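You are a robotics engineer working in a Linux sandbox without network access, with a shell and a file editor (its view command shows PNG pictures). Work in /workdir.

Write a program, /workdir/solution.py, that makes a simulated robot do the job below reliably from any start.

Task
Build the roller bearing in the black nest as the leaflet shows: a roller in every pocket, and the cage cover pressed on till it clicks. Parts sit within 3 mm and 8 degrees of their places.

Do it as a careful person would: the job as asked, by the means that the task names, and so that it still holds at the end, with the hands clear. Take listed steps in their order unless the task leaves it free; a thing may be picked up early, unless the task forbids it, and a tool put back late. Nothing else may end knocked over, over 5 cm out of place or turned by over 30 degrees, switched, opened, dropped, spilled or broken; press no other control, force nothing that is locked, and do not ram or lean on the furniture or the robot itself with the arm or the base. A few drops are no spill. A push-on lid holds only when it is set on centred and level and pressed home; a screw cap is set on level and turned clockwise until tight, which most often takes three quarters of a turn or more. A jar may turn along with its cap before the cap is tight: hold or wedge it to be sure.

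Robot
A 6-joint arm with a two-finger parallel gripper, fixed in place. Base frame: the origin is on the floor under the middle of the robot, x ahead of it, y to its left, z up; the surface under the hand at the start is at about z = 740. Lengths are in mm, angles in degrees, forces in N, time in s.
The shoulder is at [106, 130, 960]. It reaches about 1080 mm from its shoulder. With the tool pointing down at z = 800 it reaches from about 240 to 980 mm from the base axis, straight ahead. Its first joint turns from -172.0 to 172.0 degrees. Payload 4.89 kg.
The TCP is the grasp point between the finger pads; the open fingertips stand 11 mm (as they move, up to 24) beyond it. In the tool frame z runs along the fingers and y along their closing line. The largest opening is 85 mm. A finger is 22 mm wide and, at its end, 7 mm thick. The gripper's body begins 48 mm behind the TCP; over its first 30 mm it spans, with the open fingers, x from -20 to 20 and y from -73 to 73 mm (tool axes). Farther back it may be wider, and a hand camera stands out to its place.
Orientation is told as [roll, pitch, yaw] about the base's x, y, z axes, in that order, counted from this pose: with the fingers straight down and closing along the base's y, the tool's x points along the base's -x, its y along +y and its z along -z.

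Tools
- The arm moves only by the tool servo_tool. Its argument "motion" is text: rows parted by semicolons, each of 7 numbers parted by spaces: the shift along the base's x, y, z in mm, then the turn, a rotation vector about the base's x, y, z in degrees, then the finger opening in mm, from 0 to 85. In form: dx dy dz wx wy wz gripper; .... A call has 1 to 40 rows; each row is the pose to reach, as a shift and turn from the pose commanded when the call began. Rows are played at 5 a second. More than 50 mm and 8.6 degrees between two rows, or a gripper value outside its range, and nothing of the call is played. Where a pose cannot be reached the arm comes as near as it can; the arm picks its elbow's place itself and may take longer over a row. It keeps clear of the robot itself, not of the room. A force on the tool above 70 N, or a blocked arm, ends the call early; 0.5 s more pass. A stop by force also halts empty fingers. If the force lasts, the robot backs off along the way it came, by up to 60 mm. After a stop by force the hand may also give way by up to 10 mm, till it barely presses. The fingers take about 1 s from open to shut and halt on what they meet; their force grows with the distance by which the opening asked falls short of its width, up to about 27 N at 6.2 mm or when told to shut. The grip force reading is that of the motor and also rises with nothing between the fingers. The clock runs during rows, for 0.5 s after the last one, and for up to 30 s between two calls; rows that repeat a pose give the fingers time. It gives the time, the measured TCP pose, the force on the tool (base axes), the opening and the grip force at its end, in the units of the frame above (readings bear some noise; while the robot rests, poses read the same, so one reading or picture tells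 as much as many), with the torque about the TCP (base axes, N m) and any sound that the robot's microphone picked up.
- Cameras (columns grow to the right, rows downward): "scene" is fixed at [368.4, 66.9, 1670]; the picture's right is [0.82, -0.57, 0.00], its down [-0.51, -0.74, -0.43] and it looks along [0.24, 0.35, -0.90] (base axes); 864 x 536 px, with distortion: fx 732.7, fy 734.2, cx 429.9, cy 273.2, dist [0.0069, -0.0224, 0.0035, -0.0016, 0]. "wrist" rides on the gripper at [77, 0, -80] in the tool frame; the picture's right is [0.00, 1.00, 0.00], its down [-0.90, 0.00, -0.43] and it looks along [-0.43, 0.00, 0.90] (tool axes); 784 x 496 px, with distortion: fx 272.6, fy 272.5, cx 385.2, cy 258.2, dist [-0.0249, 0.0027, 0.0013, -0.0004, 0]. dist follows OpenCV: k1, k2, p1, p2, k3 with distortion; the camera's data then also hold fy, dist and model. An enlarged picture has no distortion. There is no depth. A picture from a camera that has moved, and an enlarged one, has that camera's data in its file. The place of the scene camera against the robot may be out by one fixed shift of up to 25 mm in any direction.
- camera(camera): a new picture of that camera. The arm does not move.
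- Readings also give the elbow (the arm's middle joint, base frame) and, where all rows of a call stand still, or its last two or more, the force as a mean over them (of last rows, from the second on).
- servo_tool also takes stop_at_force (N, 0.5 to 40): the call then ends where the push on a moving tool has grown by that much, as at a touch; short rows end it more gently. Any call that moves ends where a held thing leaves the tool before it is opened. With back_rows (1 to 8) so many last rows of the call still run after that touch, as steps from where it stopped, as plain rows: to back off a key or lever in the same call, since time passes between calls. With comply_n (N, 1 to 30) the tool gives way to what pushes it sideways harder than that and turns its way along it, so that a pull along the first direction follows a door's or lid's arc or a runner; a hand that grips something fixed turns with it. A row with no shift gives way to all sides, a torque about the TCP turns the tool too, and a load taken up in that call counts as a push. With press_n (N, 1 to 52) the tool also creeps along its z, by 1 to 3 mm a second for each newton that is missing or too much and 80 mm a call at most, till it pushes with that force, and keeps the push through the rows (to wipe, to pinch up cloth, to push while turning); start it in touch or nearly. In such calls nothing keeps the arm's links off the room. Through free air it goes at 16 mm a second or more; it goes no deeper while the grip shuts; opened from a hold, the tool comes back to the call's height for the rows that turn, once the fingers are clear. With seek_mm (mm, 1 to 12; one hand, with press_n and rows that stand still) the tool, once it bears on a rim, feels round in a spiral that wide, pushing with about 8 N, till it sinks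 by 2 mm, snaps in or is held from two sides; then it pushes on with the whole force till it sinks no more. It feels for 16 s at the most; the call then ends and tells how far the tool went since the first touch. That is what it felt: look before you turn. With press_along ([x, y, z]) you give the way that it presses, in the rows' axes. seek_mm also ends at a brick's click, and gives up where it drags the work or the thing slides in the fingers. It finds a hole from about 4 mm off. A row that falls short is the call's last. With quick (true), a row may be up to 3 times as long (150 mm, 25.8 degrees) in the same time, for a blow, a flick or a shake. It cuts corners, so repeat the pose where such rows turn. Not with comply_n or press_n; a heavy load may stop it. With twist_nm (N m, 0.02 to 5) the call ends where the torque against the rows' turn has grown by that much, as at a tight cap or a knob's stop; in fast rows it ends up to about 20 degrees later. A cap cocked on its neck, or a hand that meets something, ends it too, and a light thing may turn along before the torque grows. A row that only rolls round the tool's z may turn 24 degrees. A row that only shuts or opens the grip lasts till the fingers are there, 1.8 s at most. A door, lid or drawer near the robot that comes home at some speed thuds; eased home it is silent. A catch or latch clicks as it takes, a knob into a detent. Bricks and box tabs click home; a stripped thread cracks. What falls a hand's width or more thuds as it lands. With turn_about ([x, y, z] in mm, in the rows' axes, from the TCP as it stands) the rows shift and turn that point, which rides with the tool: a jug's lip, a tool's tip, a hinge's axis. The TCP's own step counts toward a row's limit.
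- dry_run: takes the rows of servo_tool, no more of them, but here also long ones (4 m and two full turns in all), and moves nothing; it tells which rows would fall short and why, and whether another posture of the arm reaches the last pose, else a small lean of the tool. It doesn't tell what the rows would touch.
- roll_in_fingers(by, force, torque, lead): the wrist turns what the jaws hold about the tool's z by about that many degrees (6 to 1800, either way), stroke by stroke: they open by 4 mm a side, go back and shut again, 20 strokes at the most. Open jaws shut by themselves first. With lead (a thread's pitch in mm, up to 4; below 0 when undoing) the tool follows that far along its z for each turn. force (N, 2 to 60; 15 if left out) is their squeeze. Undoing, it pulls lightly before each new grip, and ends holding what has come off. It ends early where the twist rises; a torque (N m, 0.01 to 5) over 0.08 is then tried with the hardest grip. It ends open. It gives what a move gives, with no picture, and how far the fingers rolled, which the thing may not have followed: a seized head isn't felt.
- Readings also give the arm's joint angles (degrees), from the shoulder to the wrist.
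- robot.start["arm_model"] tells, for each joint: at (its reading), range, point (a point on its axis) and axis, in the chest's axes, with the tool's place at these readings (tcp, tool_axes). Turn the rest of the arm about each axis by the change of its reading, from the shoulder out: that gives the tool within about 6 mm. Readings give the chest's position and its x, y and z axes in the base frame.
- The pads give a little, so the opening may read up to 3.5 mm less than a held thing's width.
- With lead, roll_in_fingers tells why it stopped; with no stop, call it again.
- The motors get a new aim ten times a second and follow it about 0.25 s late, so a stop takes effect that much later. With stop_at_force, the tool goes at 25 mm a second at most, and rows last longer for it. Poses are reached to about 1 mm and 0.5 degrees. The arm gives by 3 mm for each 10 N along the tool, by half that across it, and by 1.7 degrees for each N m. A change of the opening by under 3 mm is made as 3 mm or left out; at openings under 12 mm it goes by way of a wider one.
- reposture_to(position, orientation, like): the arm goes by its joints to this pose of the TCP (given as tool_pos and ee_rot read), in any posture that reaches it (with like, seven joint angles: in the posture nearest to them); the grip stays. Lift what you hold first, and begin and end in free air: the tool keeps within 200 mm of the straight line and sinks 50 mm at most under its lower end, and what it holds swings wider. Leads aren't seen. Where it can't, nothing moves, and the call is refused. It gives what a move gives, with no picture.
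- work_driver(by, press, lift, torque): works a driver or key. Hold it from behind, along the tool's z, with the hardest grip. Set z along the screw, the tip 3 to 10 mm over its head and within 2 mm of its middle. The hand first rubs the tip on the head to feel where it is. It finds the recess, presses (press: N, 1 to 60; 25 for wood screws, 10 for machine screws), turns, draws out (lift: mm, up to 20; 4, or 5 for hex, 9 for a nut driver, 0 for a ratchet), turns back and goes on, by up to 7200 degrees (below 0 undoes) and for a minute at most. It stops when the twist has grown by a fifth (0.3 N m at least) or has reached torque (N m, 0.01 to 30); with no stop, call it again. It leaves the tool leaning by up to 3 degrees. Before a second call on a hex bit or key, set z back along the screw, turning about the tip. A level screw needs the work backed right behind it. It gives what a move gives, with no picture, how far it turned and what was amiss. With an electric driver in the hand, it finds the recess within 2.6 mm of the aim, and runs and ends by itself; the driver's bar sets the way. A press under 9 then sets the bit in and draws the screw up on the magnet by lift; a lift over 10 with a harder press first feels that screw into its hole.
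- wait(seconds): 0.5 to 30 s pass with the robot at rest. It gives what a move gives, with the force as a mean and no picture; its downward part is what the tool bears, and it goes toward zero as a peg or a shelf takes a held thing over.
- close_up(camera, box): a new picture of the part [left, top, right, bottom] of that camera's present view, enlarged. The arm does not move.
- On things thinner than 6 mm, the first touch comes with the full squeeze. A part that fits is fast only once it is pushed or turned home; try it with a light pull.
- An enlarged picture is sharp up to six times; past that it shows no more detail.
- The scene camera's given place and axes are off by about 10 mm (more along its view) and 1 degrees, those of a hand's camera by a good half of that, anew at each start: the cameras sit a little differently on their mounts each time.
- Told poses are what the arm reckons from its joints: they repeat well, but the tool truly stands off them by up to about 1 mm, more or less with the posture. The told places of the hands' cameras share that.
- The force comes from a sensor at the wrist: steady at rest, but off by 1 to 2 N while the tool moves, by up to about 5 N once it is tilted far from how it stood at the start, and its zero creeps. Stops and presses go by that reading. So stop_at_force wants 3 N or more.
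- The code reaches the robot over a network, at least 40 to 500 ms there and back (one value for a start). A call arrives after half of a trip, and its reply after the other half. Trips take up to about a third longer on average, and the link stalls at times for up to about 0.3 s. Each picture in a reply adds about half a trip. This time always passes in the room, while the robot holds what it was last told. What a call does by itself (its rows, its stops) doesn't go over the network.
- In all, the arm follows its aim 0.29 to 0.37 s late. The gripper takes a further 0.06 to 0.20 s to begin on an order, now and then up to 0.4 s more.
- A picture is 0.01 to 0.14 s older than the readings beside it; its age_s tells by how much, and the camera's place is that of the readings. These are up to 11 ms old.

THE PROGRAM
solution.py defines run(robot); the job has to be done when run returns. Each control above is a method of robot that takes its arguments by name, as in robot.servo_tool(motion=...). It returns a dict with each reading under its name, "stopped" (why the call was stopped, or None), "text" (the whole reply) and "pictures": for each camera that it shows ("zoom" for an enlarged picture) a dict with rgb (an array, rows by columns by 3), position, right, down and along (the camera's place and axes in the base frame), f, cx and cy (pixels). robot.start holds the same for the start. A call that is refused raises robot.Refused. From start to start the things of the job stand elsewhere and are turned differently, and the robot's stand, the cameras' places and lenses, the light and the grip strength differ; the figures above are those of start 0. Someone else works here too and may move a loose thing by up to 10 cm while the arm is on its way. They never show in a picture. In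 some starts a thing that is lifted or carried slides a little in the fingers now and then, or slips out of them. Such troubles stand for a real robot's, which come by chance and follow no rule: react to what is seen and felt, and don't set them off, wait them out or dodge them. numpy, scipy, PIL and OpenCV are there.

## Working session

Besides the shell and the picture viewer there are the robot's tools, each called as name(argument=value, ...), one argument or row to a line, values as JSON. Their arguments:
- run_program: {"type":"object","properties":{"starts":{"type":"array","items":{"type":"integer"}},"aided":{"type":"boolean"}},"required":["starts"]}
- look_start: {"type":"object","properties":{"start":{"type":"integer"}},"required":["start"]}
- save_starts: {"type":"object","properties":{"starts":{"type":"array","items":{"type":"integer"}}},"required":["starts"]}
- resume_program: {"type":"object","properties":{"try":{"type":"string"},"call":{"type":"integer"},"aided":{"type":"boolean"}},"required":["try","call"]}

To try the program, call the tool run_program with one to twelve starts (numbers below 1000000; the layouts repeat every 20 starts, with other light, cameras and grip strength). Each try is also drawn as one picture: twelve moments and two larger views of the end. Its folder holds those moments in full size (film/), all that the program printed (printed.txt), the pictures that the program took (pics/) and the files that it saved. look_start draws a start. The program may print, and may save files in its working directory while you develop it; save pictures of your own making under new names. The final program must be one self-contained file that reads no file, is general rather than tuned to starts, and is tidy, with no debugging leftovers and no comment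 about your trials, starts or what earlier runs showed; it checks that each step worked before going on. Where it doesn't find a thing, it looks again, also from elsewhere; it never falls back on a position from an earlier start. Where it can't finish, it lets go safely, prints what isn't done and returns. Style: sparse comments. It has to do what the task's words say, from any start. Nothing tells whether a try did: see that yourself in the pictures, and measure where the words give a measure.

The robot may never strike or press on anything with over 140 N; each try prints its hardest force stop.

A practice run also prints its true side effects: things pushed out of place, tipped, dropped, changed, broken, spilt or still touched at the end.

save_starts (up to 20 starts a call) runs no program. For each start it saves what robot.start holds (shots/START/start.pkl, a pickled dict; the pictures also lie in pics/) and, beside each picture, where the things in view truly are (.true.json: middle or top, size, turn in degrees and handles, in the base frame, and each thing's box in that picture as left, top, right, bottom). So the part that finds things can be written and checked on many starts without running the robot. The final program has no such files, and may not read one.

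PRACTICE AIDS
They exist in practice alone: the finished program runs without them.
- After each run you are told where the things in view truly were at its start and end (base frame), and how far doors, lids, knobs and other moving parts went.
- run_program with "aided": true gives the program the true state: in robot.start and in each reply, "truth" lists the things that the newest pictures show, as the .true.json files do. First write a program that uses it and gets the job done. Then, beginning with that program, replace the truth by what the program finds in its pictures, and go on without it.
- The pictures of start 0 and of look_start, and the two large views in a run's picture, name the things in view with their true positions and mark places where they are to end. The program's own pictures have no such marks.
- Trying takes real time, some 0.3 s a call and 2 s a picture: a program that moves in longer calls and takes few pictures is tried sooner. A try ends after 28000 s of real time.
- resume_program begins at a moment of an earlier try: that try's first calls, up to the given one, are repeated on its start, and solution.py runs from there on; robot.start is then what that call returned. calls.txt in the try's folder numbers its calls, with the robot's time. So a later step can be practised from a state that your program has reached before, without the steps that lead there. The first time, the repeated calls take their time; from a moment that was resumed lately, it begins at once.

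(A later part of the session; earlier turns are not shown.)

run_program(
  starts=[210,211,212,213,214,215,216,217,218,219],
)

```text
start 210: the program ran to its end; ended at 468 s after 271 calls; force stops 0; side effects: none; picture: runs/019_start210/film.png
truly, at the start (base frame, mm): outer ring middle [601.0, 543.0, 753.0], turned 115.0 degrees; inner ring middle [475.0, 404.0, 753.0], turned -127.0 degrees; brass cage middle [487.0, 741.0, 752.0], turned 12.0 degrees; steel roller middle [683.0, 579.0, 750.0], turned 152.0 degrees; steel roller middle [687.0, 543.0, 750.0], turned -88.0 degrees; steel roller middle [663.0, 312.0, 750.0], turned 60.0 degrees; steel roller middle [519.0, 512.0, 750.0], turned 49.0 degrees; steel roller middle [686.0, 467.0, 750.0], turned 130.0 degrees; steel roller middle [434.0, 302.0, 750.0], turned 20.0 degrees; steel roller middle [623.0, 304.0, 750.0], turned 5.0 degrees; steel roller middle [698.0, 113.0, 750.0], turned -21.0 degrees; steel roller middle [535.0, 200.0, 750.0], turned 124.0 degrees; brass cage cover middle [632.0, 655.0, 760.0], turned -110.0 degrees
truly, at the end (base frame, mm): outer ring middle [587.0, 410.0, 773.0], turned 104.0 degrees; inner ring middle [587.0, 410.0, 773.0], turned -132.0 degrees; brass cage middle [588.0, 409.0, 772.0], turned -10.0 degrees; steel roller middle [611.0, 405.0, 773.0], turned 143.0 degrees; steel roller middle [596.0, 433.0, 773.0], turned -118.0 degrees; steel roller middle [603.0, 391.0, 773.0], turned 69.0 degrees; steel roller middle [579.0, 433.0, 773.0], turned 31.0 degrees; steel roller middle [609.0, 422.0, 773.0], turned 127.0 degrees; steel roller middle [572.0, 391.0, 773.0], turned 19.0 degrees; steel roller middle [588.0, 386.0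, 773.0], turned -3.0 degrees; steel roller middle [565.0, 422.0, 773.0], turned 7.0 degrees; steel roller middle [563.0, 405.0, 773.0], turned 160.0 degrees; brass cage cover middle [588.0, 409.0, 787.0], turned -121.0 degrees; bearing nest middle [587.0, 410.0, 761.0], turned -90.0 degrees; leaflet middle [872.0, 418.0, 873.0], turned -90.0 degrees; ring pedestal middle [632.0, 655.0, 750.0], turned -110.0 degrees
The bearing is built and its cover has clicked home.

start 211: the program ran to its end; ended at 475 s after 294 calls; force stops 0; side effects: none; picture: runs/019_start211/film.png
truly, at the start (base frame, mm): outer ring middle [469.0, 277.0, 753.0], turned 180.0 degrees; inner ring middle [675.0, 572.0, 753.0], turned -129.0 degrees; brass cage middle [406.0, 463.0, 752.0], turned 91.0 degrees; steel roller middle [709.0, 239.0, 750.0], turned -81.0 degrees; steel roller middle [715.0, 136.0, 750.0], turned 166.0 degrees; steel roller middle [675.0, 238.0, 750.0], turned 21.0 degrees; steel roller middle [722.0, 360.0, 750.0], turned 112.0 degrees; steel roller middle [688.0, 276.0, 750.0], turned 118.0 degrees; steel roller middle [460.0, 60.0, 750.0], turned -46.0 degrees; steel roller middle [761.0, 32.0, 750.0], turned -150.0 degrees; steel roller middle [428.0, 180.0, 750.0], turned 168.0 degrees; steel roller middle [720.0, 99.0, 750.0], turned 168.0 degrees; brass cage cover middle [604.0, 464.0, 760.0], turned -87.0 degrees; bearing nest middle [587.0, 260.0, 761.0], turned -90.0 degrees
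truly, at the end (base frame, mm): outer ring middle [587.0, 260.0, 773.0], turned 179.0 degrees; inner ring middle [587.0, 260.0, 773.0], turned -146.0 degrees; brass cage middle [586.0, 260.0, 772.0], turned 69.0 degrees; steel roller middle [602.0, 240.0, 773.0], turned -75.0 degrees; steel roller middle [586.0, 235.0, 773.0], turned -148.0 degrees; steel roller middle [611.0, 255.0, 773.0], turned 10.0 degrees; steel roller middle [595.0, 283.0, 773.0], turned 118.0 degrees; steel roller middle [608.0, 272.0, 773.0], turned 121.0 degrees; steel roller middle [565.0, 272.0, 773.0], turned -15.0 degrees; steel roller middle [578.0, 283.0, 773.0], turned -166.0 degrees; steel roller middle [563.0, 256.0, 773.0], turned 177.0 degrees; steel roller middle [571.0, 242.0, 773.0], turned 176.0 degrees; brass cage cover middle [586.0, 260.0, 787.0], turned -112.0 degrees; bearing nest middle [587.0, 260.0, 761.0], turned -90.0 degrees; leaflet middle [881.0, 260.0, 873.0], turned -90.0 degrees; ring pedestal middle [604.0, 464.0, 750.0], turned -87.0 degrees
The bearing is built and its cover has clicked home.

start 212: the program ran to its end; ended at 423 s after 275 calls; force stops 0; side effects: none; picture: runs/019_start212/film.png
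truly, at the start (base frame, mm): outer ring middle [384.0, -431.0, 753.0], turned -3.0 degrees; inner ring middle [576.0, -387.0, 753.0], turned -1.0 degrees; brass cage middle [571.0, -727.0, 752.0], turned 43.0 degrees; steel roller middle [273.0, -808.0, 750.0], turned -16.0 degrees; steel roller middle [221.0, -703.0, 750.0], turned 119.0 degrees; steel roller middle [399.0, -649.0, 750.0], turned -35.0 degrees; steel roller middle [423.0, -690.0, 750.0], turned -165.0 degrees; steel roller middle [624.0, -563.0, 750.0], turned -117.0 degrees; steel roller middle [316.0, -608.0, 750.0], turned 159.0 degrees; steel roller middle [296.0, -538.0, 750.0], turned -24.0 degrees; steel roller middle [588.0, -661.0, 750.0], turned -37.0 degrees; steel roller middle [478.0, -753.0, 750.0], turned -122.0 degrees; brass cage cover middle [737.0, -532.0, 760.0], turned -149.0 degrees
truly, at the end (base frame, mm): outer ring middle [493.0, -621.0, 773.0], turned -1.0 degrees; inner ring middle [493.0, -620.0, 773.0], turned -14.0 degrees; brass cage middle [493.0, -621.0, 772.0], turned 26.0 degrees; steel roller middle [503.0, -598.0, 773.0], turned -2.0 degrees; steel roller middle [507.0, -640.0, 773.0], turned 153.0 degrees; steel roller middle [468.0, -623.0, 773.0], turned 17.0 degrees; steel roller middle [476.0, -638.0, 773.0], turned -121.0 degrees; steel roller middle [515.0, -610.0, 773.0], turned -123.0 degrees; steel roller middle [472.0, -607.0, 773.0], turned 172.0 degrees; steel roller middle [486.0, -597.0, 773.0], turned -13.0 degrees; steel roller middle [516.0, -627.0, 773.0], turned -43.0 degrees; steel roller middle [491.0, -645.0, 773.0], turned -127.0 degrees; brass cage cover middle [493.0, -621.0, 787.0], turned -169.0 degrees; bearing nest middle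 [493.0, -620.0, 761.0], turned -135.0 degrees; leaflet middle [695.0, -825.0, 873.0], turned -137.0 degrees; roller holder middle [372.0, -769.0, 747.0], turned -135.0 degrees
The bearing is built and its cover has clicked home.

start 213: the program ran to its end; ended at 411 s after 269 calls; force stops 0; side effects: none; picture: runs/019_start213/film.png
truly, at the start (base frame, mm): outer ring middle [572.0, 488.0, 753.0], turned -12.0 degrees; inner ring middle [435.0, 528.0, 753.0], turned 31.0 degrees; brass cage middle [697.0, 484.0, 752.0], turned 141.0 degrees; steel roller middle [719.0, 33.0, 750.0], turned -162.0 degrees; steel roller middle [512.0, 218.0, 750.0], turned 84.0 degrees; steel roller middle [563.0, 414.0, 750.0], turned -19.0 degrees; steel roller middle [708.0, 187.0, 750.0], turned 27.0 degrees; steel roller middle [518.0, 122.0, 750.0], turned 34.0 degrees; steel roller middle [754.0, 51.0, 750.0], turned -117.0 degrees; steel roller middle [738.0, 347.0, 750.0], turned 156.0 degrees; steel roller middle [438.0, 28.0, 750.0], turned -29.0 degrees; steel roller middle [617.0, 207.0, 750.0], turned 90.0 degrees; brass cage cover middle [658.0, 603.0, 760.0], turned -110.0 degrees; bearing nest middle [587.0, 310.0, 761.0], turned -90.0 degrees; roller holder middle [607.0, 120.0, 747.0], turned -90.0 degrees
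truly, at the end (base frame, mm): outer ring middle [587.0, 310.0, 773.0], turned -25.0 degrees; inner ring middle [587.0, 310.0, 773.0], turned 3.0 degrees; brass cage middle [588.0, 309.0, 772.0], turned 151.0 degrees; steel roller middle [611.0, 306.0, 773.0], turned -133.0 degrees; steel roller middle [572.0, 290.0, 773.0], turned 98.0 degrees; steel roller middle [578.0, 333.0, 773.0], turned -39.0 degrees; steel roller middle [604.0, 291.0, 773.0], turned 33.0 degrees; steel roller middle [563.0, 304.0, 773.0], turned 52.0 degrees; steel roller middle [596.0, 332.0, 773.0], turned -87.0 degrees; steel roller middle [609.0, 322.0, 773.0], turned 168.0 degrees; steel roller middle [566.0, 322.0, 773.0], turned 5.0 degrees; steel roller middle [588.0, 285.0, 773.0], turned 100.0 degrees; brass cage cover middle [588.0, 309.0, 787.0], turned -130.0 degrees; bearing nest middle [587.0, 310.0, 761.0], turned -90.0 degrees; leaflet middle [885.0, 320.0, 873.0], turned -90.0 degrees; roller holder middle [607.0, 120.0, 747.0], turned -90.0 degrees
The bearing is built and its cover has clicked home.

start 214: the program ran to its end; ended at 441 s after 285 calls; force stops 0; side effects: none; picture: runs/019_start214/film.png
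truly, at the start (base frame, mm): outer ring middle [582.0, 682.0, 753.0], turned 30.0 degrees; inner ring middle [452.0, 281.0, 753.0], turned -21.0 degrees; brass cage middle [485.0, 509.0, 752.0], turned 92.0 degrees; steel roller middle [448.0, 224.0, 750.0], turned 129.0 degrees; steel roller middle [705.0, 369.0, 750.0], turned -11.0 degrees; steel roller middle [481.0, 18.0, 750.0], turned -105.0 degrees; steel roller middle [586.0, 22.0, 750.0], turned -12.0 degrees; steel roller middle [439.0, 133.0, 750.0], turned -164.0 degrees; steel roller middle [674.0, 266.0, 750.0], turned -41.0 degrees; steel roller middle [504.0, 87.0, 750.0], turned -173.0 degrees; steel roller middle [497.0, 229.0, 750.0], turned -33.0 degrees; steel roller middle [693.0, 172.0, 750.0], turned 54.0 degrees; brass cage cover middle [587.0, 461.0, 760.0], turned -51.0 degrees; roller holder middle [607.0, 120.0, 747.0], turned -90.0 degrees; bearing nest middle [587.0, 310.0, 761.0], turned -90.0 degrees; leaflet middle [859.0, 277.0, 873.0], turned -86.0 degrees
truly, at the end (base frame, mm): outer ring middle [587.0, 310.0, 773.0], turned 3.0 degrees; inner ring middle [587.0, 310.0, 773.0], turned -25.0 degrees; brass cage middle [587.0, 311.0, 772.0], turned 71.0 degrees; steel roller middle [562.0, 306.0, 773.0], turned 136.0 degrees; steel roller middle [608.0, 323.0, 773.0], turned -15.0 degrees; steel roller middle [595.0, 334.0, 773.0], turned -72.0 degrees; steel roller middle [579.0, 333.0, 773.0], turned 29.0 degrees; steel roller middle [587.0, 286.0, 773.0], turned -150.0 degrees; steel roller middle [611.0, 307.0, 773.0], turned -37.0 degrees; steel roller middle [566.0, 323.0, 773.0], turned -155.0 degrees; steel roller middle [571.0, 291.0, 773.0], turned -34.0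 degrees; steel roller middle [603.0, 292.0, 773.0], turned 79.0 degrees; brass cage cover middle [587.0, 311.0, 787.0], turned -64.0 degrees; bearing nest middle [587.0, 310.0, 761.0], turned -90.0 degrees; leaflet middle [859.0, 277.0, 873.0], turned -86.0 degrees; ring pedestal middle [587.0, 461.0, 750.0], turned -51.0 degrees
The bearing is built and its cover has clicked home.

start 215: the program ran to its end; ended at 437 s after 272 calls; force stops 0; side effects: none; picture: runs/019_start215/film.png
truly, at the start (base frame, mm): outer ring middle [287.0, 544.0, 753.0], turned 168.0 degrees; inner ring middle [113.0, 508.0, 753.0], turned 94.0 degrees; brass cage middle [537.0, 700.0, 752.0], turned 84.0 degrees; steel roller middle [393.0, 595.0, 750.0], turned 128.0 degrees; steel roller middle [625.0, 430.0, 750.0], turned 58.0 degrees; steel roller middle [684.0, 724.0, 750.0], turned -45.0 degrees; steel roller middle [562.0, 452.0, 750.0], turned 35.0 degrees; steel roller middle [406.0, 703.0, 750.0], turned 15.0 degrees; steel roller middle [491.0, 437.0, 750.0], turned -67.0 degrees; steel roller middle [588.0, 560.0, 750.0], turned 107.0 degrees; steel roller middle [770.0, 587.0, 750.0], turned -48.0 degrees; steel roller middle [704.0, 505.0, 750.0], turned -156.0 degrees; brass cage cover middle [328.0, 674.0, 760.0], turned 35.0 degrees
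truly, at the end (base frame, mm): outer ring middle [490.0, 587.0, 773.0], turned 158.0 degrees; inner ring middle [490.0, 587.0, 773.0], turned 70.0 degrees; brass cage middle [491.0, 588.0, 772.0], turned 79.0 degrees; steel roller middle [467.0, 596.0, 773.0], turned 125.0 degrees; steel roller middle [478.0, 566.0, 773.0], turned 82.0 degrees; steel roller middle [495.0, 611.0, 773.0], turned -93.0 degrees; steel roller middle [510.0, 571.0, 773.0], turned 54.0 degrees; steel roller middle [479.0, 609.0, 773.0], turned 12.0 degrees; steel roller middle [495.0, 563.0, 773.0], turned -63.0 degrees; steel roller middle [514.0, 588.0, 773.0], turned 123.0 degrees; steel roller middle [467.0, 580.0, 773.0], turned -35.0 degrees; steel roller middle [510.0, 603.0, 773.0], turned -155.0 degrees; brass cage cover middle [491.0, 588.0, 787.0], turned 19.0 degrees; bearing nest middle [490.0, 587.0, 761.0], turned 0.0 degrees; roller holder middle [680.0, 607.0, 747.0], turned 0.0 degrees; leaflet middle [519.0, 856.0, 873.0], turned 0.0 degrees
The bearing is built and its cover has clicked home.

start 216: the program ran to its end; ended at 487 s after 277 calls; force stops 0; side effects: none; picture: runs/019_start216/film.png
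truly, at the start (base frame, mm): outer ring middle [517.0, 460.0, 753.0], turned -64.0 degrees; inner ring middle [664.0, 437.0, 753.0], turned 148.0 degrees; brass cage middle [486.0, 113.0, 752.0], turned -116.0 degrees; steel roller middle [506.0, 357.0, 750.0], turned 97.0 degrees; steel roller middle [749.0, 264.0, 750.0], turned -66.0 degrees; steel roller middle [480.0, 241.0, 750.0], turned 38.0 degrees; steel roller middle [720.0, 57.0, 750.0], turned -2.0 degrees; steel roller middle [508.0, 43.0, 750.0], turned -45.0 degrees; steel roller middle [603.0, -35.0, 750.0], turned -130.0 degrees; steel roller middle [679.0, 216.0, 750.0], turned 41.0 degrees; steel roller middle [731.0, 188.0, 750.0], turned 46.0 degrees; steel roller middle [714.0, 147.0, 750.0], turned 149.0 degrees; brass cage cover middle [594.0, 575.0, 760.0], turned -67.0 degrees; roller holder middle [607.0, 70.0, 747.0], turned -90.0 degrees
truly, at the end (base frame, mm): outer ring middle [587.0, 260.0, 773.0], turned -87.0 degrees; inner ring middle [587.0, 260.0, 773.0], turned 140.0 degrees; brass cage middle [587.0, 260.0, 772.0], turned -90.0 degrees; steel roller middle [565.0, 272.0, 773.0], turned 92.0 degrees; steel roller middle [608.0, 272.0, 773.0], turned -71.0 degrees; steel roller middle [562.0, 255.0, 773.0], turned 38.0 degrees; steel roller middle [595.0, 283.0, 773.0], turned 25.0 degrees; steel roller middle [571.0, 241.0, 773.0], turned -25.0 degrees; steel roller middle [578.0, 282.0, 773.0], turned -104.0 degrees; steel roller middle [611.0, 256.0, 773.0], turned 47.0 degrees; steel roller middle [603.0, 241.0, 773.0], turned 42.0 degrees; steel roller middle [587.0, 235.0, 773.0], turned 155.0 degrees; brass cage cover middle [587.0, 260.0, 787.0], turned -92.0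 degrees; bearing nest middle [587.0, 260.0, 761.0], turned -90.0 degrees; leaflet middle [881.0, 260.0, 873.0], turned -90.0 degrees; roller holder middle [607.0, 70.0, 747.0], turned -90.0 degrees
The bearing is built and its cover has clicked home.

start 217: the program ran to its end; ended at 444 s after 270 calls; force stops 0; side effects: none; picture: runs/019_start217/film.png
truly, at the start (base frame, mm): outer ring middle [608.0, 85.0, 753.0], turned 152.0 degrees; inner ring middle [618.0, -86.0, 753.0], turned -46.0 degrees; brass cage middle [582.0, -182.0, 752.0], turned 58.0 degrees; steel roller middle [787.0, -26.0, 750.0], turned -31.0 degrees; steel roller middle [900.0, -454.0, 750.0], turned 100.0 degrees; steel roller middle [559.0, -372.0, 750.0], turned 144.0 degrees; steel roller middle [555.0, -272.0, 750.0], turned 168.0 degrees; steel roller middle [659.0, -435.0, 750.0], turned 115.0 degrees; steel roller middle [647.0, -224.0, 750.0], turned -117.0 degrees; steel roller middle [737.0, -236.0, 750.0], turned 3.0 degrees; steel roller middle [591.0, -427.0, 750.0], turned -7.0 degrees; steel roller middle [847.0, -195.0, 750.0], turned 176.0 degrees; brass cage cover middle [753.0, 179.0, 760.0], turned -59.0 degrees
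truly, at the end (base frame, mm): outer ring middle [737.0, -140.0, 773.0], turned 137.0 degrees; inner ring middle [737.0, -140.0, 773.0], turned -46.0 degrees; brass cage middle [737.0, -139.0, 772.0], turned 70.0 degrees; steel roller middle [745.0, -117.0, 773.0], turned -26.0 degrees; steel roller middle [758.0, -127.0, 773.0], turned 119.0 degrees; steel roller middle [721.0, -158.0, 773.0], turned 161.0 degrees; steel roller middle [716.0, -127.0, 773.0], turned -174.0 degrees; steel roller middle [752.0, -159.0, 773.0], turned 139.0 degrees; steel roller middle [712.0, -143.0, 773.0], turned -100.0 degrees; steel roller middle [737.0, -164.0, 773.0], turned 26.0 degrees; steel roller middle [729.0, -116.0, 773.0], turned 23.0 degrees; steel roller middle [761.0, -143.0, 773.0], turned 163.0 degrees; brass cage cover middle [737.0, -139.0, 787.0], turned -96.0 degrees; bearing nest middle [737.0, -140.0, 761.0], turned -90.0 degrees; leaflet middle [1013.0, -93.0, 873.0], turned -92.0 degrees; roller holder middle [757.0, -330.0, 747.0], turned -90.0 degrees
The bearing is built and its cover has clicked home.

start 218: the program ran to its end; ended at 485 s after 281 calls; force stops 0; side effects: none; picture: runs/019_start218/film.png
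truly, at the start (base frame, mm): outer ring middle [454.0, 418.0, 753.0], turned 41.0 degrees; inner ring middle [556.0, 468.0, 753.0], turned -130.0 degrees; brass cage middle [756.0, 420.0, 752.0], turned 148.0 degrees; steel roller middle [440.0, 271.0, 750.0], turned -164.0 degrees; steel roller middle [680.0, 259.0, 750.0], turned -112.0 degrees; steel roller middle [519.0, 193.0, 750.0], turned 66.0 degrees; steel roller middle [697.0, 530.0, 750.0], turned -130.0 degrees; steel roller middle [799.0, 207.0, 750.0], turned -18.0 degrees; steel roller middle [721.0, 283.0, 750.0], turned -84.0 degrees; steel roller middle [492.0, 331.0, 750.0], turned 52.0 degrees; steel roller middle [798.0, 155.0, 750.0], turned -77.0 degrees; steel roller middle [544.0, 312.0, 750.0], turned -11.0 degrees; brass cage cover middle [625.0, 601.0, 760.0], turned -75.0 degrees
truly, at the end (base frame, mm): outer ring middle [637.0, 360.0, 773.0], turned 31.0 degrees; inner ring middle [637.0, 360.0, 773.0], turned -140.0 degrees; brass cage middle [637.0, 359.0, 772.0], turned 151.0 degrees; steel roller middle [615.0, 371.0, 773.0], turned -177.0 degrees; steel roller middle [653.0, 341.0, 773.0], turned -107.0 degrees; steel roller middle [638.0, 335.0, 773.0], turned 77.0 degrees; steel roller middle [646.0, 383.0, 773.0], turned -145.0 degrees; steel roller middle [659.0, 372.0, 773.0], turned -5.0 degrees; steel roller middle [662.0, 355.0, 773.0], turned -75.0 degrees; steel roller middle [623.0, 340.0, 773.0], turned 67.0 degrees; steel roller middle [628.0, 383.0, 773.0], turned -58.0 degrees; steel roller middle [613.0, 354.0, 773.0], turned 10.0 degrees; brass cage cover middle [637.0, 359.0, 787.0], turned -92.0 degrees; bearing nest middle [637.0, 360.0, 761.0],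 turned -90.0 degrees; leaflet middle [931.0, 360.0, 873.0], turned -90.0 degrees; roller holder middle [657.0, 170.0, 747.0], turned -90.0 degrees
The bearing is built and its cover has clicked home.

start 219: the program ran to its end; ended at 428 s after 267 calls; force stops 0; side effects: none; picture: runs/019_start219/film.png
truly, at the start (base frame, mm): outer ring middle [533.0, -258.0, 753.0], turned 139.0 degrees; inner ring middle [750.0, -231.0, 753.0], turned -98.0 degrees; brass cage middle [794.0, -110.0, 752.0], turned 149.0 degrees; steel roller middle [545.0, -607.0, 750.0], turned -36.0 degrees; steel roller middle [773.0, -409.0, 750.0], turned 101.0 degrees; steel roller middle [686.0, -250.0, 750.0], turned 81.0 degrees; steel roller middle [646.0, -157.0, 750.0], turned 169.0 degrees; steel roller middle [362.0, -501.0, 750.0], turned -108.0 degrees; steel roller middle [721.0, -446.0, 750.0], turned 102.0 degrees; steel roller middle [650.0, -476.0, 750.0], turned 77.0 degrees; steel roller middle [600.0, -448.0, 750.0], turned 88.0 degrees; steel roller middle [564.0, -674.0, 750.0], turned -47.0 degrees; brass cage cover middle [844.0, -295.0, 760.0], turned -157.0 degrees
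truly, at the end (base frame, mm): outer ring middle [634.0, -337.0, 773.0], turned 142.0 degrees; inner ring middle [634.0, -337.0, 773.0], turned -111.0 degrees; brass cage middle [634.0, -338.0, 772.0], turned 145.0 degrees; steel roller middle [610.0, -340.0, 773.0], turned -24.0 degrees; steel roller middle [658.0, -344.0, 773.0], turned 105.0 degrees; steel roller middle [645.0, -315.0, 773.0], turned 73.0 degrees; steel roller middle [628.0, -314.0, 773.0], turned 151.0 degrees; steel roller middle [614.0, -324.0, 773.0], turned -71.0 degrees; steel roller middle [648.0, -358.0, 773.0], turned 106.0 degrees; steel roller middle [617.0, -355.0, 773.0], turned 77.0 degrees; steel roller middle [632.0, -361.0, 773.0], turned 170.0 degrees; steel roller middle [657.0, -327.0, 773.0], turned -33.0 degrees; brass cage cover middle [634.0, -338.0, 787.0], turned -169.0 degrees; bearing nest middle [634.0, -337.0, 761.0], turned -135.0 degrees; leaflet middle [841.0, -538.0, 873.0], turned -135.0 degrees; ring pedestal middle [844.0, -295.0, 750.0], turned -157.0 degrees
The bearing is built and its cover has clicked home.
```

```bash
cd /workdir && cmp solution.py final_v1.py && wc -l solution.py && ls runs | tail -15 && ls runs/019_start211 && cat runs/019_start211/printed.txt
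```

```text
1447 solution.py
018_start105
018_start106
018_start107
018_start108
018_start109
019_start210
019_start211
019_start212
019_start213
019_start214
019_start215
019_start216
019_start217
019_start218
019_start219
calls.txt
film
film.png
pics
printed.txt
solution.py
The bearing is built and its cover has clicked home.
```

```bash
cd /workdir && sed -n 1,500p solution.py
```

```text
"""Builds the roller bearing in its nest: outer ring, cage, inner ring, nine rollers, cover.

Lengths are in mm and angles in degrees. A pose is a 4 x 4 matrix. The origin of a part
is the middle of its top face.
"""
from collections import namedtuple
from contextlib import suppress
from dataclasses import dataclass
from functools import lru_cache

import cv2
import numpy as np
from scipy import ndimage
from scipy.optimize import least_squares
from scipy.spatial.transform import Rotation

TABLE_Z = 740.0
UP = np.array([0.0, 0.0, 1.0])

NEST_HALF, NEST_HEIGHT, POST_HEIGHT = 60.0, 20.0, 23.0
RIM_RADIUS, RIM_HEIGHT = 43.0, 5.0
HOLDER_HEIGHT, HOLDER_FLOOR, PEDESTAL_HEIGHT = 14.0, 7.0, 17.0
LEAFLET_HALF, LEAFLET_HEIGHT, LEAFLET_SLOPE = 210.0, 265.0, 1.73
POCKETS, PITCH_RADIUS = 9, 24.8
CARRY_HEIGHT = 39.0  # of a carried part's foot above the nest's floor

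FINGER_HALF = 11.0
HAND_BOXES = [((60, 110), (-55, 55), (-135, -78)), ((-58, 0), (-25, 25), (-127, -83)),
              ((-40, 40), (-40, 40), (-190, -95)), ((-60, 60), (-60, 60), (-300, -190))]
CAMERA_AT = np.array([77.1, 0.0, -79.8])
CAMERA_AXES = np.array([[0, 1, 0], [-0.9028, 0, -0.4301], [-0.4301, 0, 0.9028]])


class Trouble(Exception):
    """A step that cannot be finished."""


# ---------------------------------------------------------------- geometry

def turn(vector):
    return Rotation.from_rotvec(vector, degrees=True).as_matrix()


def turn_between(start, end):
    """The rotation vector from one set of axes or pose to another."""
    return Rotation.from_matrix(end[:3, :3] @ start[:3, :3].T).as_rotvec(degrees=True)


def pose(place, axes=None):
    result = np.eye(4)
    result[:3, 3] = place
    if axes is not None:
        result[:3, :3] = axes
    return result


def apply(frame, points):
    return np.asarray(points, float) @ frame[:3, :3].T + frame[:3, 3]


def heading(angle):
    angle = np.radians(angle)
    return np.stack([np.cos(angle), np.sin(angle), np.zeros_like(angle)], -1)


def bearing(vector):
    return float(np.degrees(np.arctan2(vector[1], vector[0])))


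def wrap(angle, period=360.0):
    return (angle + period / 2) % period - period / 2


def ramp(value, low, high):
    return np.clip((value - low) / (high - low), 0, 1)


def tilt(frame):
    return float(np.degrees(np.arccos(np.clip(frame[2, 2], -1, 1))))


def apart(a, b):
    return float(np.hypot(a[0] - b[0], a[1] - b[1]))


def at_height(place, z):
    return np.array([place[0], place[1], z], float)


def tool_axes(yaw, lean=0.0):
    """With a lean above 0 the hand leans to the camera's side."""
    return turn(UP * yaw) @ turn([0, -lean, 0]) @ np.diag([-1.0, 1.0, -1.0])


def tip_reach(gap):
    return float(np.interp(gap, [0, 12, 24, 37, 58, 72, 85], [24, 24.1, 23.8, 23, 19.6, 15.7, 11.1]))


def finger_boxes(gap):
    """The pad, its backing and the links of each finger, as spans along the tool's axes."""
    tip, half = tip_reach(gap), gap / 2
    one = [((-FINGER_HALF, FINGER_HALF), (half, half + 7.5), (tip - 38, tip)),
           ((-8, 8), (half + 7, half + 15), (tip - 38, tip - 3)),
           ((-18, 18), (half, half + 32), (-60, tip - 38)),
           ((-20, 20), (0, 73), (-95, -55))]
    return one + [(x, (-y[1], -y[0]), z) for x, y, z in one]


def box_points(box, spacing=1e3):
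    axes = [np.linspace(a, b, int(np.ceil((b - a) / spacing)) + 1) for a, b in box]
    return np.stack(np.meshgrid(*axes), -1).reshape(-1, 3)


@lru_cache
def hand_points(gap):
    return np.vstack([box_points(box, 25) for box in finger_boxes(gap) + HAND_BOXES])


# ---------------------------------------------------------------- edge models

# Each row is a point on a convex edge with the normals of the two faces that meet there.
Edges = namedtuple("Edges", "point along face_a face_b")


def join(models):
    return Edges(*(np.vstack(column) for column in zip(*models)))


def circle(radius, z, slope_a, slope_b, count=60):
    """Slopes give a face's normal: 0 is outward, 90 up, 180 inward."""
    out = heading(np.arange(count) * 360 / count)
    faces = [np.cos(s) * out + np.sin(s) * UP for s in np.radians([slope_a, slope_b])]
    return Edges(radius * out + z * UP, np.cross(UP, out), *faces)


def line(start, end, face_a, face_b, count):
    start, end = np.asarray(start, float), np.asarray(end, float)
    share = (np.arange(count)[:, None] + 0.5) / count
    along = (end - start) / np.linalg.norm(end - start)
    return Edges(start + share * (end - start), *(np.tile(v, (count, 1)) for v in (along, face_a, face_b)))


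def repeated(model, count):
    return join(Edges(*(column @ turn(UP * 360 * k / count).T for column in model)) for k in range(count))


def end_edges(outside, bore, chamfer):
    edges = [circle(outside - chamfer, 0, 90, 45), circle(outside, -chamfer, 45, 0)]
    if bore:
        edges += [circle(bore + chamfer, 0, 90, 135), circle(bore, -chamfer, 135, 180)]
    return join(edges)


def prong_edges():
    edges = [line((28.8, -3, 0), (28.8, 3, 0), UP, (1, 0, 0), 5)]
    for s in (-1, 1):
        side = heading(110.0 * s)
        edges.append(line((21.7, 0.35 * s, 0), (28.8, 3 * s, 0), UP, 0.9 * side + 0.45 * UP, 6))
    return repeated(join(edges), POCKETS)


PLATE_EDGES = repeated(line((59.9, -55, -0.6), (59.9, 55, -0.6), (-1, 0, -0.05), (-1, 0, -0.05), 30), 4)
POST_EDGES = join([circle(12.05, POST_HEIGHT, 90, 33), circle(14.75, POST_HEIGHT - 4.1, 33, 0)])
NEST_EDGES = join([PLATE_EDGES, POST_EDGES, circle(38, RIM_HEIGHT, 150, 150), circle(36.45, 0, 180, 180)])


@dataclass(frozen=True, eq=False)
class Part:
    name: str
    radius: float
    height: float
    depth: float  # how far down the part the fingertips reach
    seat: float  # its top above the nest's floor once it is in place
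    edges: Edges


OUTER = Part("outer ring", 36.0, 27.0, 17.0, 27.0, end_edges(35.85, 30.85, 0.95))
CAGE = Part("cage", 28.8, 24.0, 10.0, 24.0, join([prong_edges(), circle(19.4, -21.4, 90, 180, 40)]))
INNER = Part("inner ring", 18.6, 27.0, 12.0, 27.0, end_edges(18.42, 14.85, 0.85))
ROLLER = Part("roller", 6.0, 20.0, 10.0, 23.0, end_edges(5.95, 0, 0.9))
COVER = Part("cover", 29.0, 6.0, 6.0, 30.0, end_edges(29.05, 19.35, 0.6))


def moved(edges, frame):
    return Edges(apply(frame, edges.point), *(column @ frame[:3, :3].T for column in edges[1:]))


def flipped(part, frame):
    """The same cylinder with its other end as the top."""
    return frame @ pose(-UP * part.height, turn([180, 0, 0]))


def lowest_point(part, frame):
    return min(frame[2, 3], flipped(part, frame)[2, 3]) - part.radius * np.sin(np.radians(tilt(frame)))


def body_edges(part, sight):
    """The edges of a part about its middle as they show from the side; sight is in its own axes."""
    half = UP * part.height / 2
    edges = [moved(part.edges, pose(half))]
    if part is CAGE:
        prong = [line((28.8, 3 * s, -9), (28.8, 3 * s, 11), (1, 0, 0), heading(110.0 * s), 8) for s in (-1, 1)]
        return join(edges + [repeated(join(prong), POCKETS), circle(29, -9.4, 90, 0), circle(29, -12, 0, -90)])
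    side = part.radius * heading(bearing(sight) + 90)
    edges.append(moved(part.edges, pose(-half, turn([180, 0, 0]))))
    return join(edges + [line(s * side - 0.9 * half, s * side + 0.9 * half, -sight, -sight, 40) for s in (-1, 1)])


# ---------------------------------------------------------------- pictures

class View:
    """A picture with its camera; mount is the camera's shift and turn from its told place."""

    def __init__(self, picture, mount=np.zeros(6), gap=None, table=None):
        self.rgb = np.asarray(picture["rgb"], np.float32)
        self.focal = np.array([picture["f"], picture.get("fy", picture["f"])])
        self.middle = np.array([picture["cx"], picture["cy"]])
        self.dist = picture.get("dist")
        u, _, vt = np.linalg.svd(np.array([picture[k] for k in ("right", "down", "along")], float))
        self.told = pose(picture["position"], (u @ vt).T)
        self.tool = self.told @ np.linalg.inv(pose(CAMERA_AT, CAMERA_AXES.T))
        self.gap = gap
        self.remount(mount)
        self.table = self.table_tint() if table is None else table

    def remount(self, mount):
        self.camera = self.told @ pose(mount[:3], turn(mount[3:]))
        self.eye = self.camera[:3, 3]
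        self.cache = {}

    def project(self, points):
        local = (points - self.eye) @ self.camera[:3, :3]
        depth = np.maximum(local[..., 2], 1e-3)
        x, y = np.clip(local[..., 0] / depth, -2, 2), np.clip(local[..., 1] / depth, -2, 2)
        if self.dist is not None:
            k1, k2, p1, p2, k3 = self.dist
            r = x * x + y * y
            gain = 1 + r * (k1 + r * (k2 + r * k3))
            x, y = x * gain + 2 * p1 * x * y + p2 * (r + 2 * x * x), y * gain + p1 * (r + 2 * y * y) + 2 * p2 * x * y
        return np.stack([x, y], -1) * self.focal + self.middle

    def sample(self, image, points):
        return read(image, self.project(points))

    def slide(self, place, z):
        """The point at height z that is seen in line with place."""
        return self.eye + (place - self.eye) * (z - self.eye[2]) / (place[2] - self.eye[2])

    def pixels_per_mm(self, place):
        return self.focal[0] / np.linalg.norm(place - self.eye)

    def cached(self, key, make):
        if key not in self.cache:
            self.cache[key] = make()
        return self.cache[key]

    @property
    def clear(self):
        """1 where the fingers do not cover the picture."""
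        def make():
            mask = np.ones(self.rgb.shape[:2], np.float32)
            for box in finger_boxes(self.gap) if self.gap is not None else []:
                grown = [(a - 1.5, b + 1.5) for a, b in box]
                corners = self.project(apply(self.tool, box_points(grown)))
                cv2.fillConvexPoly(mask, cv2.convexHull(corners.astype(np.int32)), 0)
            return mask
        return self.cached("clear", make)

    @property
    def tints(self):
        """Per pixel: log of blue over red, log of red over green, log of brightness."""
        def make():
            red, green, blue = cv2.split(np.log(cv2.GaussianBlur(self.rgb, (0, 0), 0.7) + 8))
            return cv2.merge([blue - red, red - green, green])
        return self.cached("tints", make)

    def table_tint(self):
        """The tint of the bluest large surface."""
        tints = self.tints[::3, ::3][self.clear[::3, ::3] > 0]
        warmth = tints[:, 1] - tints[:, 0]
        return np.median(tints[np.abs(warmth - np.percentile(warmth, 10)) < 0.2], 0)

    @property
    def materials(self):
        """Per pixel, from 0 to 1: anything but the blue table, steel or white, brass, red."""
        def make():
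            blue, red, light = cv2.split(self.tints - self.table)
            warm, coloured = ramp(red - blue, 0.17, 0.42), ramp(red - blue, 0.8, 1.1)
            warm = np.maximum(warm, ramp(self.rgb.min(2), 235, 250))
            reddish = ramp(red + 0.5 * blue, 0.0, 0.2)
            steel = warm * (1 - coloured) * ramp(light, -0.45, -0.15)
            thing = warm + ramp(blue - red, 0.35, 0.55)
            return np.dstack([thing, steel, coloured * (1 - reddish), coloured * reddish]).astype(np.float32)
        return self.cached("materials", make)

    def slopes(self, blur):
        """The colour structure tensor, scaled so that a step reads the same at every blur."""
        def make():
            image = cv2.GaussianBlur(np.sqrt(self.rgb + 8), (0, 0), blur)
            dx, dy = (cv2.Sobel(image, cv2.CV_32F, *order, scale=blur * 0.3) for order in ((1, 0), (0, 1)))
            return cv2.merge([(dx * dx).mean(2), (dx * dy).mean(2), (dy * dy).mean(2)])
        return self.cached(("slopes", blur), make)


def read(image, pixels):
    return cv2.remap(image, pixels.astype(np.float32), None, cv2.INTER_LINEAR, borderMode=cv2.BORDER_CONSTANT)


class Grid:
    """A level square of sample points; arrays on it are indexed by x, then y."""

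    def __init__(self, centre, half, step):
        self.step = step
        count = int(half / step)
        self.corner = np.asarray(centre[:2], float) - count * step
        ticks = np.arange(2 * count + 1) * step
        self.xy = np.stack(np.meshgrid(ticks, ticks, indexing="ij"), -1) + self.corner

    def level(self, z):
        return np.dstack([self.xy, np.full(self.xy.shape[:2], z)])

    def lookup(self, array, points):
        cells = (np.asarray(points)[..., :2] - self.corner) / self.step
        return ndimage.map_coordinates(array, np.moveaxis(cells, -1, 0), order=1, mode="nearest")

    def band_mean(self, array, inner, outer):
        reach = int(outer / self.step) + 1
        radius = np.hypot(*np.mgrid[-reach:reach + 1, -reach:reach + 1]) * self.step
        kernel = np.clip(np.minimum(outer - radius, radius - inner if inner else 1e3) / self.step + 0.5, 0, 1)
        return cv2.filter2D(array.astype(np.float32), -1, kernel / kernel.sum(), borderType=cv2.BORDER_CONSTANT)

    def peaks(self, score, least, spacing, most=30):
        found = []
        tops = np.argwhere((score >= least) & (score == ndimage.maximum_filter(score, 3)))
        for i, j in sorted(tops, key=lambda cell: -score[tuple(cell)])[:20 * most]:
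            if all(apart(self.xy[i, j], other) > spacing for other, _ in found):
                found.append((self.xy[i, j], float(score[i, j])))
        return found[:most]


def visible(view, edges, frame):
    points = apply(frame, edges.point)
    sight = (view.eye - points) @ frame[:3, :3]
    sight /= np.linalg.norm(sight, axis=1)[:, None]
    facing = np.maximum((sight * edges.face_a).sum(1), (sight * edges.face_b).sum(1)) > 0.08
    keep = facing & (view.sample(view.clear, points[None])[0] > 0.5)
    return Edges(*(column[keep] for column in edges))


def edge_scores(view, edges, axes, places, blur):
    """How well the picture's edges follow the model, from 0 to 1, for each trial pose."""
    points = edges.point @ axes.transpose(0, 2, 1) + places[:, None]
    pixels = view.project(points)
    along = view.project(points + 0.1 * edges.along @ axes.transpose(0, 2, 1)) - pixels
    tx, ty = np.moveaxis(along / (np.linalg.norm(along, axis=-1, keepdims=True) + 1e-9), -1, 0)
    xx, xy, yy = np.moveaxis(read(view.slopes(blur), pixels), -1, 0)
    across = np.sqrt(np.maximum(xx * ty * ty - 2 * xy * tx * ty + yy * tx * tx, 0))
    lengthwise = np.sqrt(np.maximum(xx * tx * tx + 2 * xy * tx * ty + yy * ty * ty, 0))
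    strength = np.maximum(across - 2 * lengthwise, 0)
    return (strength / (strength + 0.7)).mean(1)


def fit(view, edges, guess, shifts=(), turns=(), trials=1500, coarseness=1.0):
    """The pose that best explains the edges, and its score.

    It is sought within plus or minus each of the shifts (vectors) and turns (rotation vectors).
    """
    edges = visible(view, edges, guess)
    if len(edges.point) < 15:
        return guess, 0.0
    shifts, turns = np.reshape(shifts, (-1, 3)), np.reshape(turns, (-1, 3))
    size = len(shifts) + len(turns)
    rng = np.random.default_rng(0)

    def frames(numbers):
        axes = turn(numbers[:, len(shifts):] @ turns) @ guess[:3, :3]
        return axes, guess[:3, 3] + numbers[:, :len(shifts)] @ shifts

    scale = view.pixels_per_mm(guess[:3, 3])
    numbers = rng.uniform(-1, 1, (trials, size))
    for k, blur_mm in enumerate((0.45, 0.45, 0.3, 0.3, 0.3, 0.2, 0.2, 0.2, 0.2, 0.2)):
        blur = max(1.0, round(2 * coarseness * blur_mm * scale) / 2)
        scores = edge_scores(view, edges, *frames(numbers), blur)
        order = np.argsort(-scores)
        best, score = numbers[order[0]], scores[order[0]]
        elite = numbers[order[:max(10, 40 - 5 * k)]]
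        parents = elite[rng.integers(len(elite), size=(3, trials // 5))]
        jitter = rng.normal(0, 0.12 * 0.65 ** k, parents[0].shape)
        numbers = np.vstack([elite, np.clip(parents[0] + 0.4 * (parents[1] - parents[2]) + jitter, -1.2, 1.2)])
    axes, places = frames(best[None])
    return pose(places[0], axes[0]), float(score)


def level_shifts(sideways):
    return [[sideways, 0, 0], [0, sideways, 0]]


def sight_shifts(view, place, sideways, height):
    """Level shifts, and one along the line of sight that changes the height by that much."""
    sight = place - view.eye
    return level_shifts(sideways) + [sight * height / sight[2]]


def match_edges(view, edges, frame, reach):
    """Model points, the nearest strong edge in the picture for each, and its normal there."""
    edges = visible(view, edges, frame)
    points = apply(frame, edges.point)
    pixels = view.project(points)
    along = view.project(points + 0.1 * edges.along @ frame[:3, :3].T) - pixels
    normal = along[:, ::-1] * [1, -1] / np.linalg.norm(along, axis=1)[:, None]
    steps = np.linspace(-1, 1, 41) * reach * view.pixels_per_mm(frame[:3, 3])
    profile = read(cv2.GaussianBlur(view.rgb, (0, 0), 1), pixels[:, None] + steps[:, None] * normal[:, None])
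    slope = ndimage.gaussian_filter1d(np.linalg.norm(np.gradient(profile, axis=1), axis=2), 2, axis=1)
    peak = slope.argmax(1)
    keep = (peak > 1) & (peak < len(steps) - 2)
    return edges.point[keep], (pixels + steps[peak, None] * normal)[keep], normal[keep]


# ---------------------------------------------------------------- the nest

def nest_maps(view, grid, z):
    """Where a level plane looks like the table, and where like the black nest."""
    points = grid.level(z)
    seen = view.sample(view.clear, points) > 0.9
    blue, red, light = np.moveaxis(view.sample(view.tints, points) - view.table, -1, 0)
    table = seen & (red - blue < 0.27)
    table_light = np.median(light[table]) if table.any() else 0.0
    return table, seen & ~table & (red - blue < 0.9) & (light < table_light - 0.1)


def nest_candidates(view, z):
    grid = Grid((0, 0), 1200, 4.0)
    table, black = nest_maps(view, grid, z)
    score = grid.band_mean(black, 25, 55) * grid.band_mean(table, 92, 112) * (1 - grid.band_mean(black, 92, 112))
    return [at_height(place, z) for place, _ in grid.peaks(score, 0.3, 80, 3)]


def leaflet_side(view, nest):
    """The bearing from the nest to the white leaflet behind it."""
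    patch = box_points(((220, 320), (-120, 120), (20, 20)), 10)

    def whiteness(side):
        points = apply(pose(nest[:3, 3], turn(UP * side)), patch)
        return view.sample(view.materials, points[None])[0, :, 1].mean()

    outward = bearing(nest[:3, 3])
    nearest = outward + wrap(bearing(nest[:3, 0]) - outward, 90)
    return max((nearest, nearest - 90 * np.sign(nearest - outward)), key=whiteness)


def fit_nest(view, near, edges=NEST_EDGES):
    """The nest's pose (the middle of its floor) from a picture of it, and the fit's score."""
    grid = Grid(near, 150, 1.5)
    table, black = nest_maps(view, grid, near[2])
    contrast = black.astype(np.float32) - table
    ticks = np.arange(-70, 71) * grid.step
    x, y = np.meshgrid(ticks, ticks, indexing="ij")
    best = (-np.inf, near, 0.0)
    for yaw in np.arange(0, 90, 3.0):
        c, s, _ = heading(yaw)
        inset = NEST_HALF - np.maximum(np.abs(c * x + s * y), np.abs(c * y - s * x))
        score = cv2.filter2D(contrast, -1, np.sign(inset) * (np.abs(inset) < 12), borderType=cv2.BORDER_CONSTANT)
        cell = np.unravel_index(score.argmax(), score.shape)
        if score[cell] > best[0]:
            best = (score[cell], at_height(grid.xy[cell], near[2]), yaw)
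    frame, score = pose(best[1], turn(UP * best[2])), 0.0
    for sideways, height, yaw, lean in ((5, 14, 3, 0), (1.5, 3, 1, 1.5)):
        frame, score = fit(view, edges, frame, sight_shifts(view, frame[:3, 3], sideways, height),
                           np.diag([lean, lean, yaw]), 3000)
    return frame, score


def solve_mount(views, frames, floor):
    """The camera's mount and the nest's pose that agree with all views, and the error left."""
    yaws = [bearing(frame[:3, 0]) for frame in frames]
    frames = [frame @ pose((0, 0, 0), turn(UP * 90 * round((yaws[0] - yaw) / 90))) for frame, yaw in zip(frames, yaws)]
    matches = [match_edges(view, NEST_EDGES, frame, 0.8) for view, frame in zip(views, frames)]

    def nest(x):
        return pose((x[6], x[7], floor), turn(UP * x[8]))

    scales = [view.pixels_per_mm(frame[:3, 3]) for view, frame in zip(views, frames)]

    def errors(x):
        rows = [x[:6] * [0.02, 0.02, 0.02, 0.2, 0.2, 0.2]]
        for view, scale, (points, pixels, normals) in zip(views, scales, matches):
            view.remount(x[:6])
            rows.append(((view.project(apply(nest(x), points)) - pixels) * normals).sum(1) / scale)
        return np.concatenate(rows)

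    x = np.r_[np.zeros(6), np.mean([frame[:2, 3] for frame in frames], 0), yaws[0]]
    for loss in ("linear", "cauchy"):
        x = least_squares(errors, x, loss=loss, f_scale=0.2).x
    return x[:6], nest(x), float(np.median(np.abs(errors(x))))


# ---------------------------------------------------------------- parts

def best_of(fits):
    return max(fits, key=lambda one: one[1])
```

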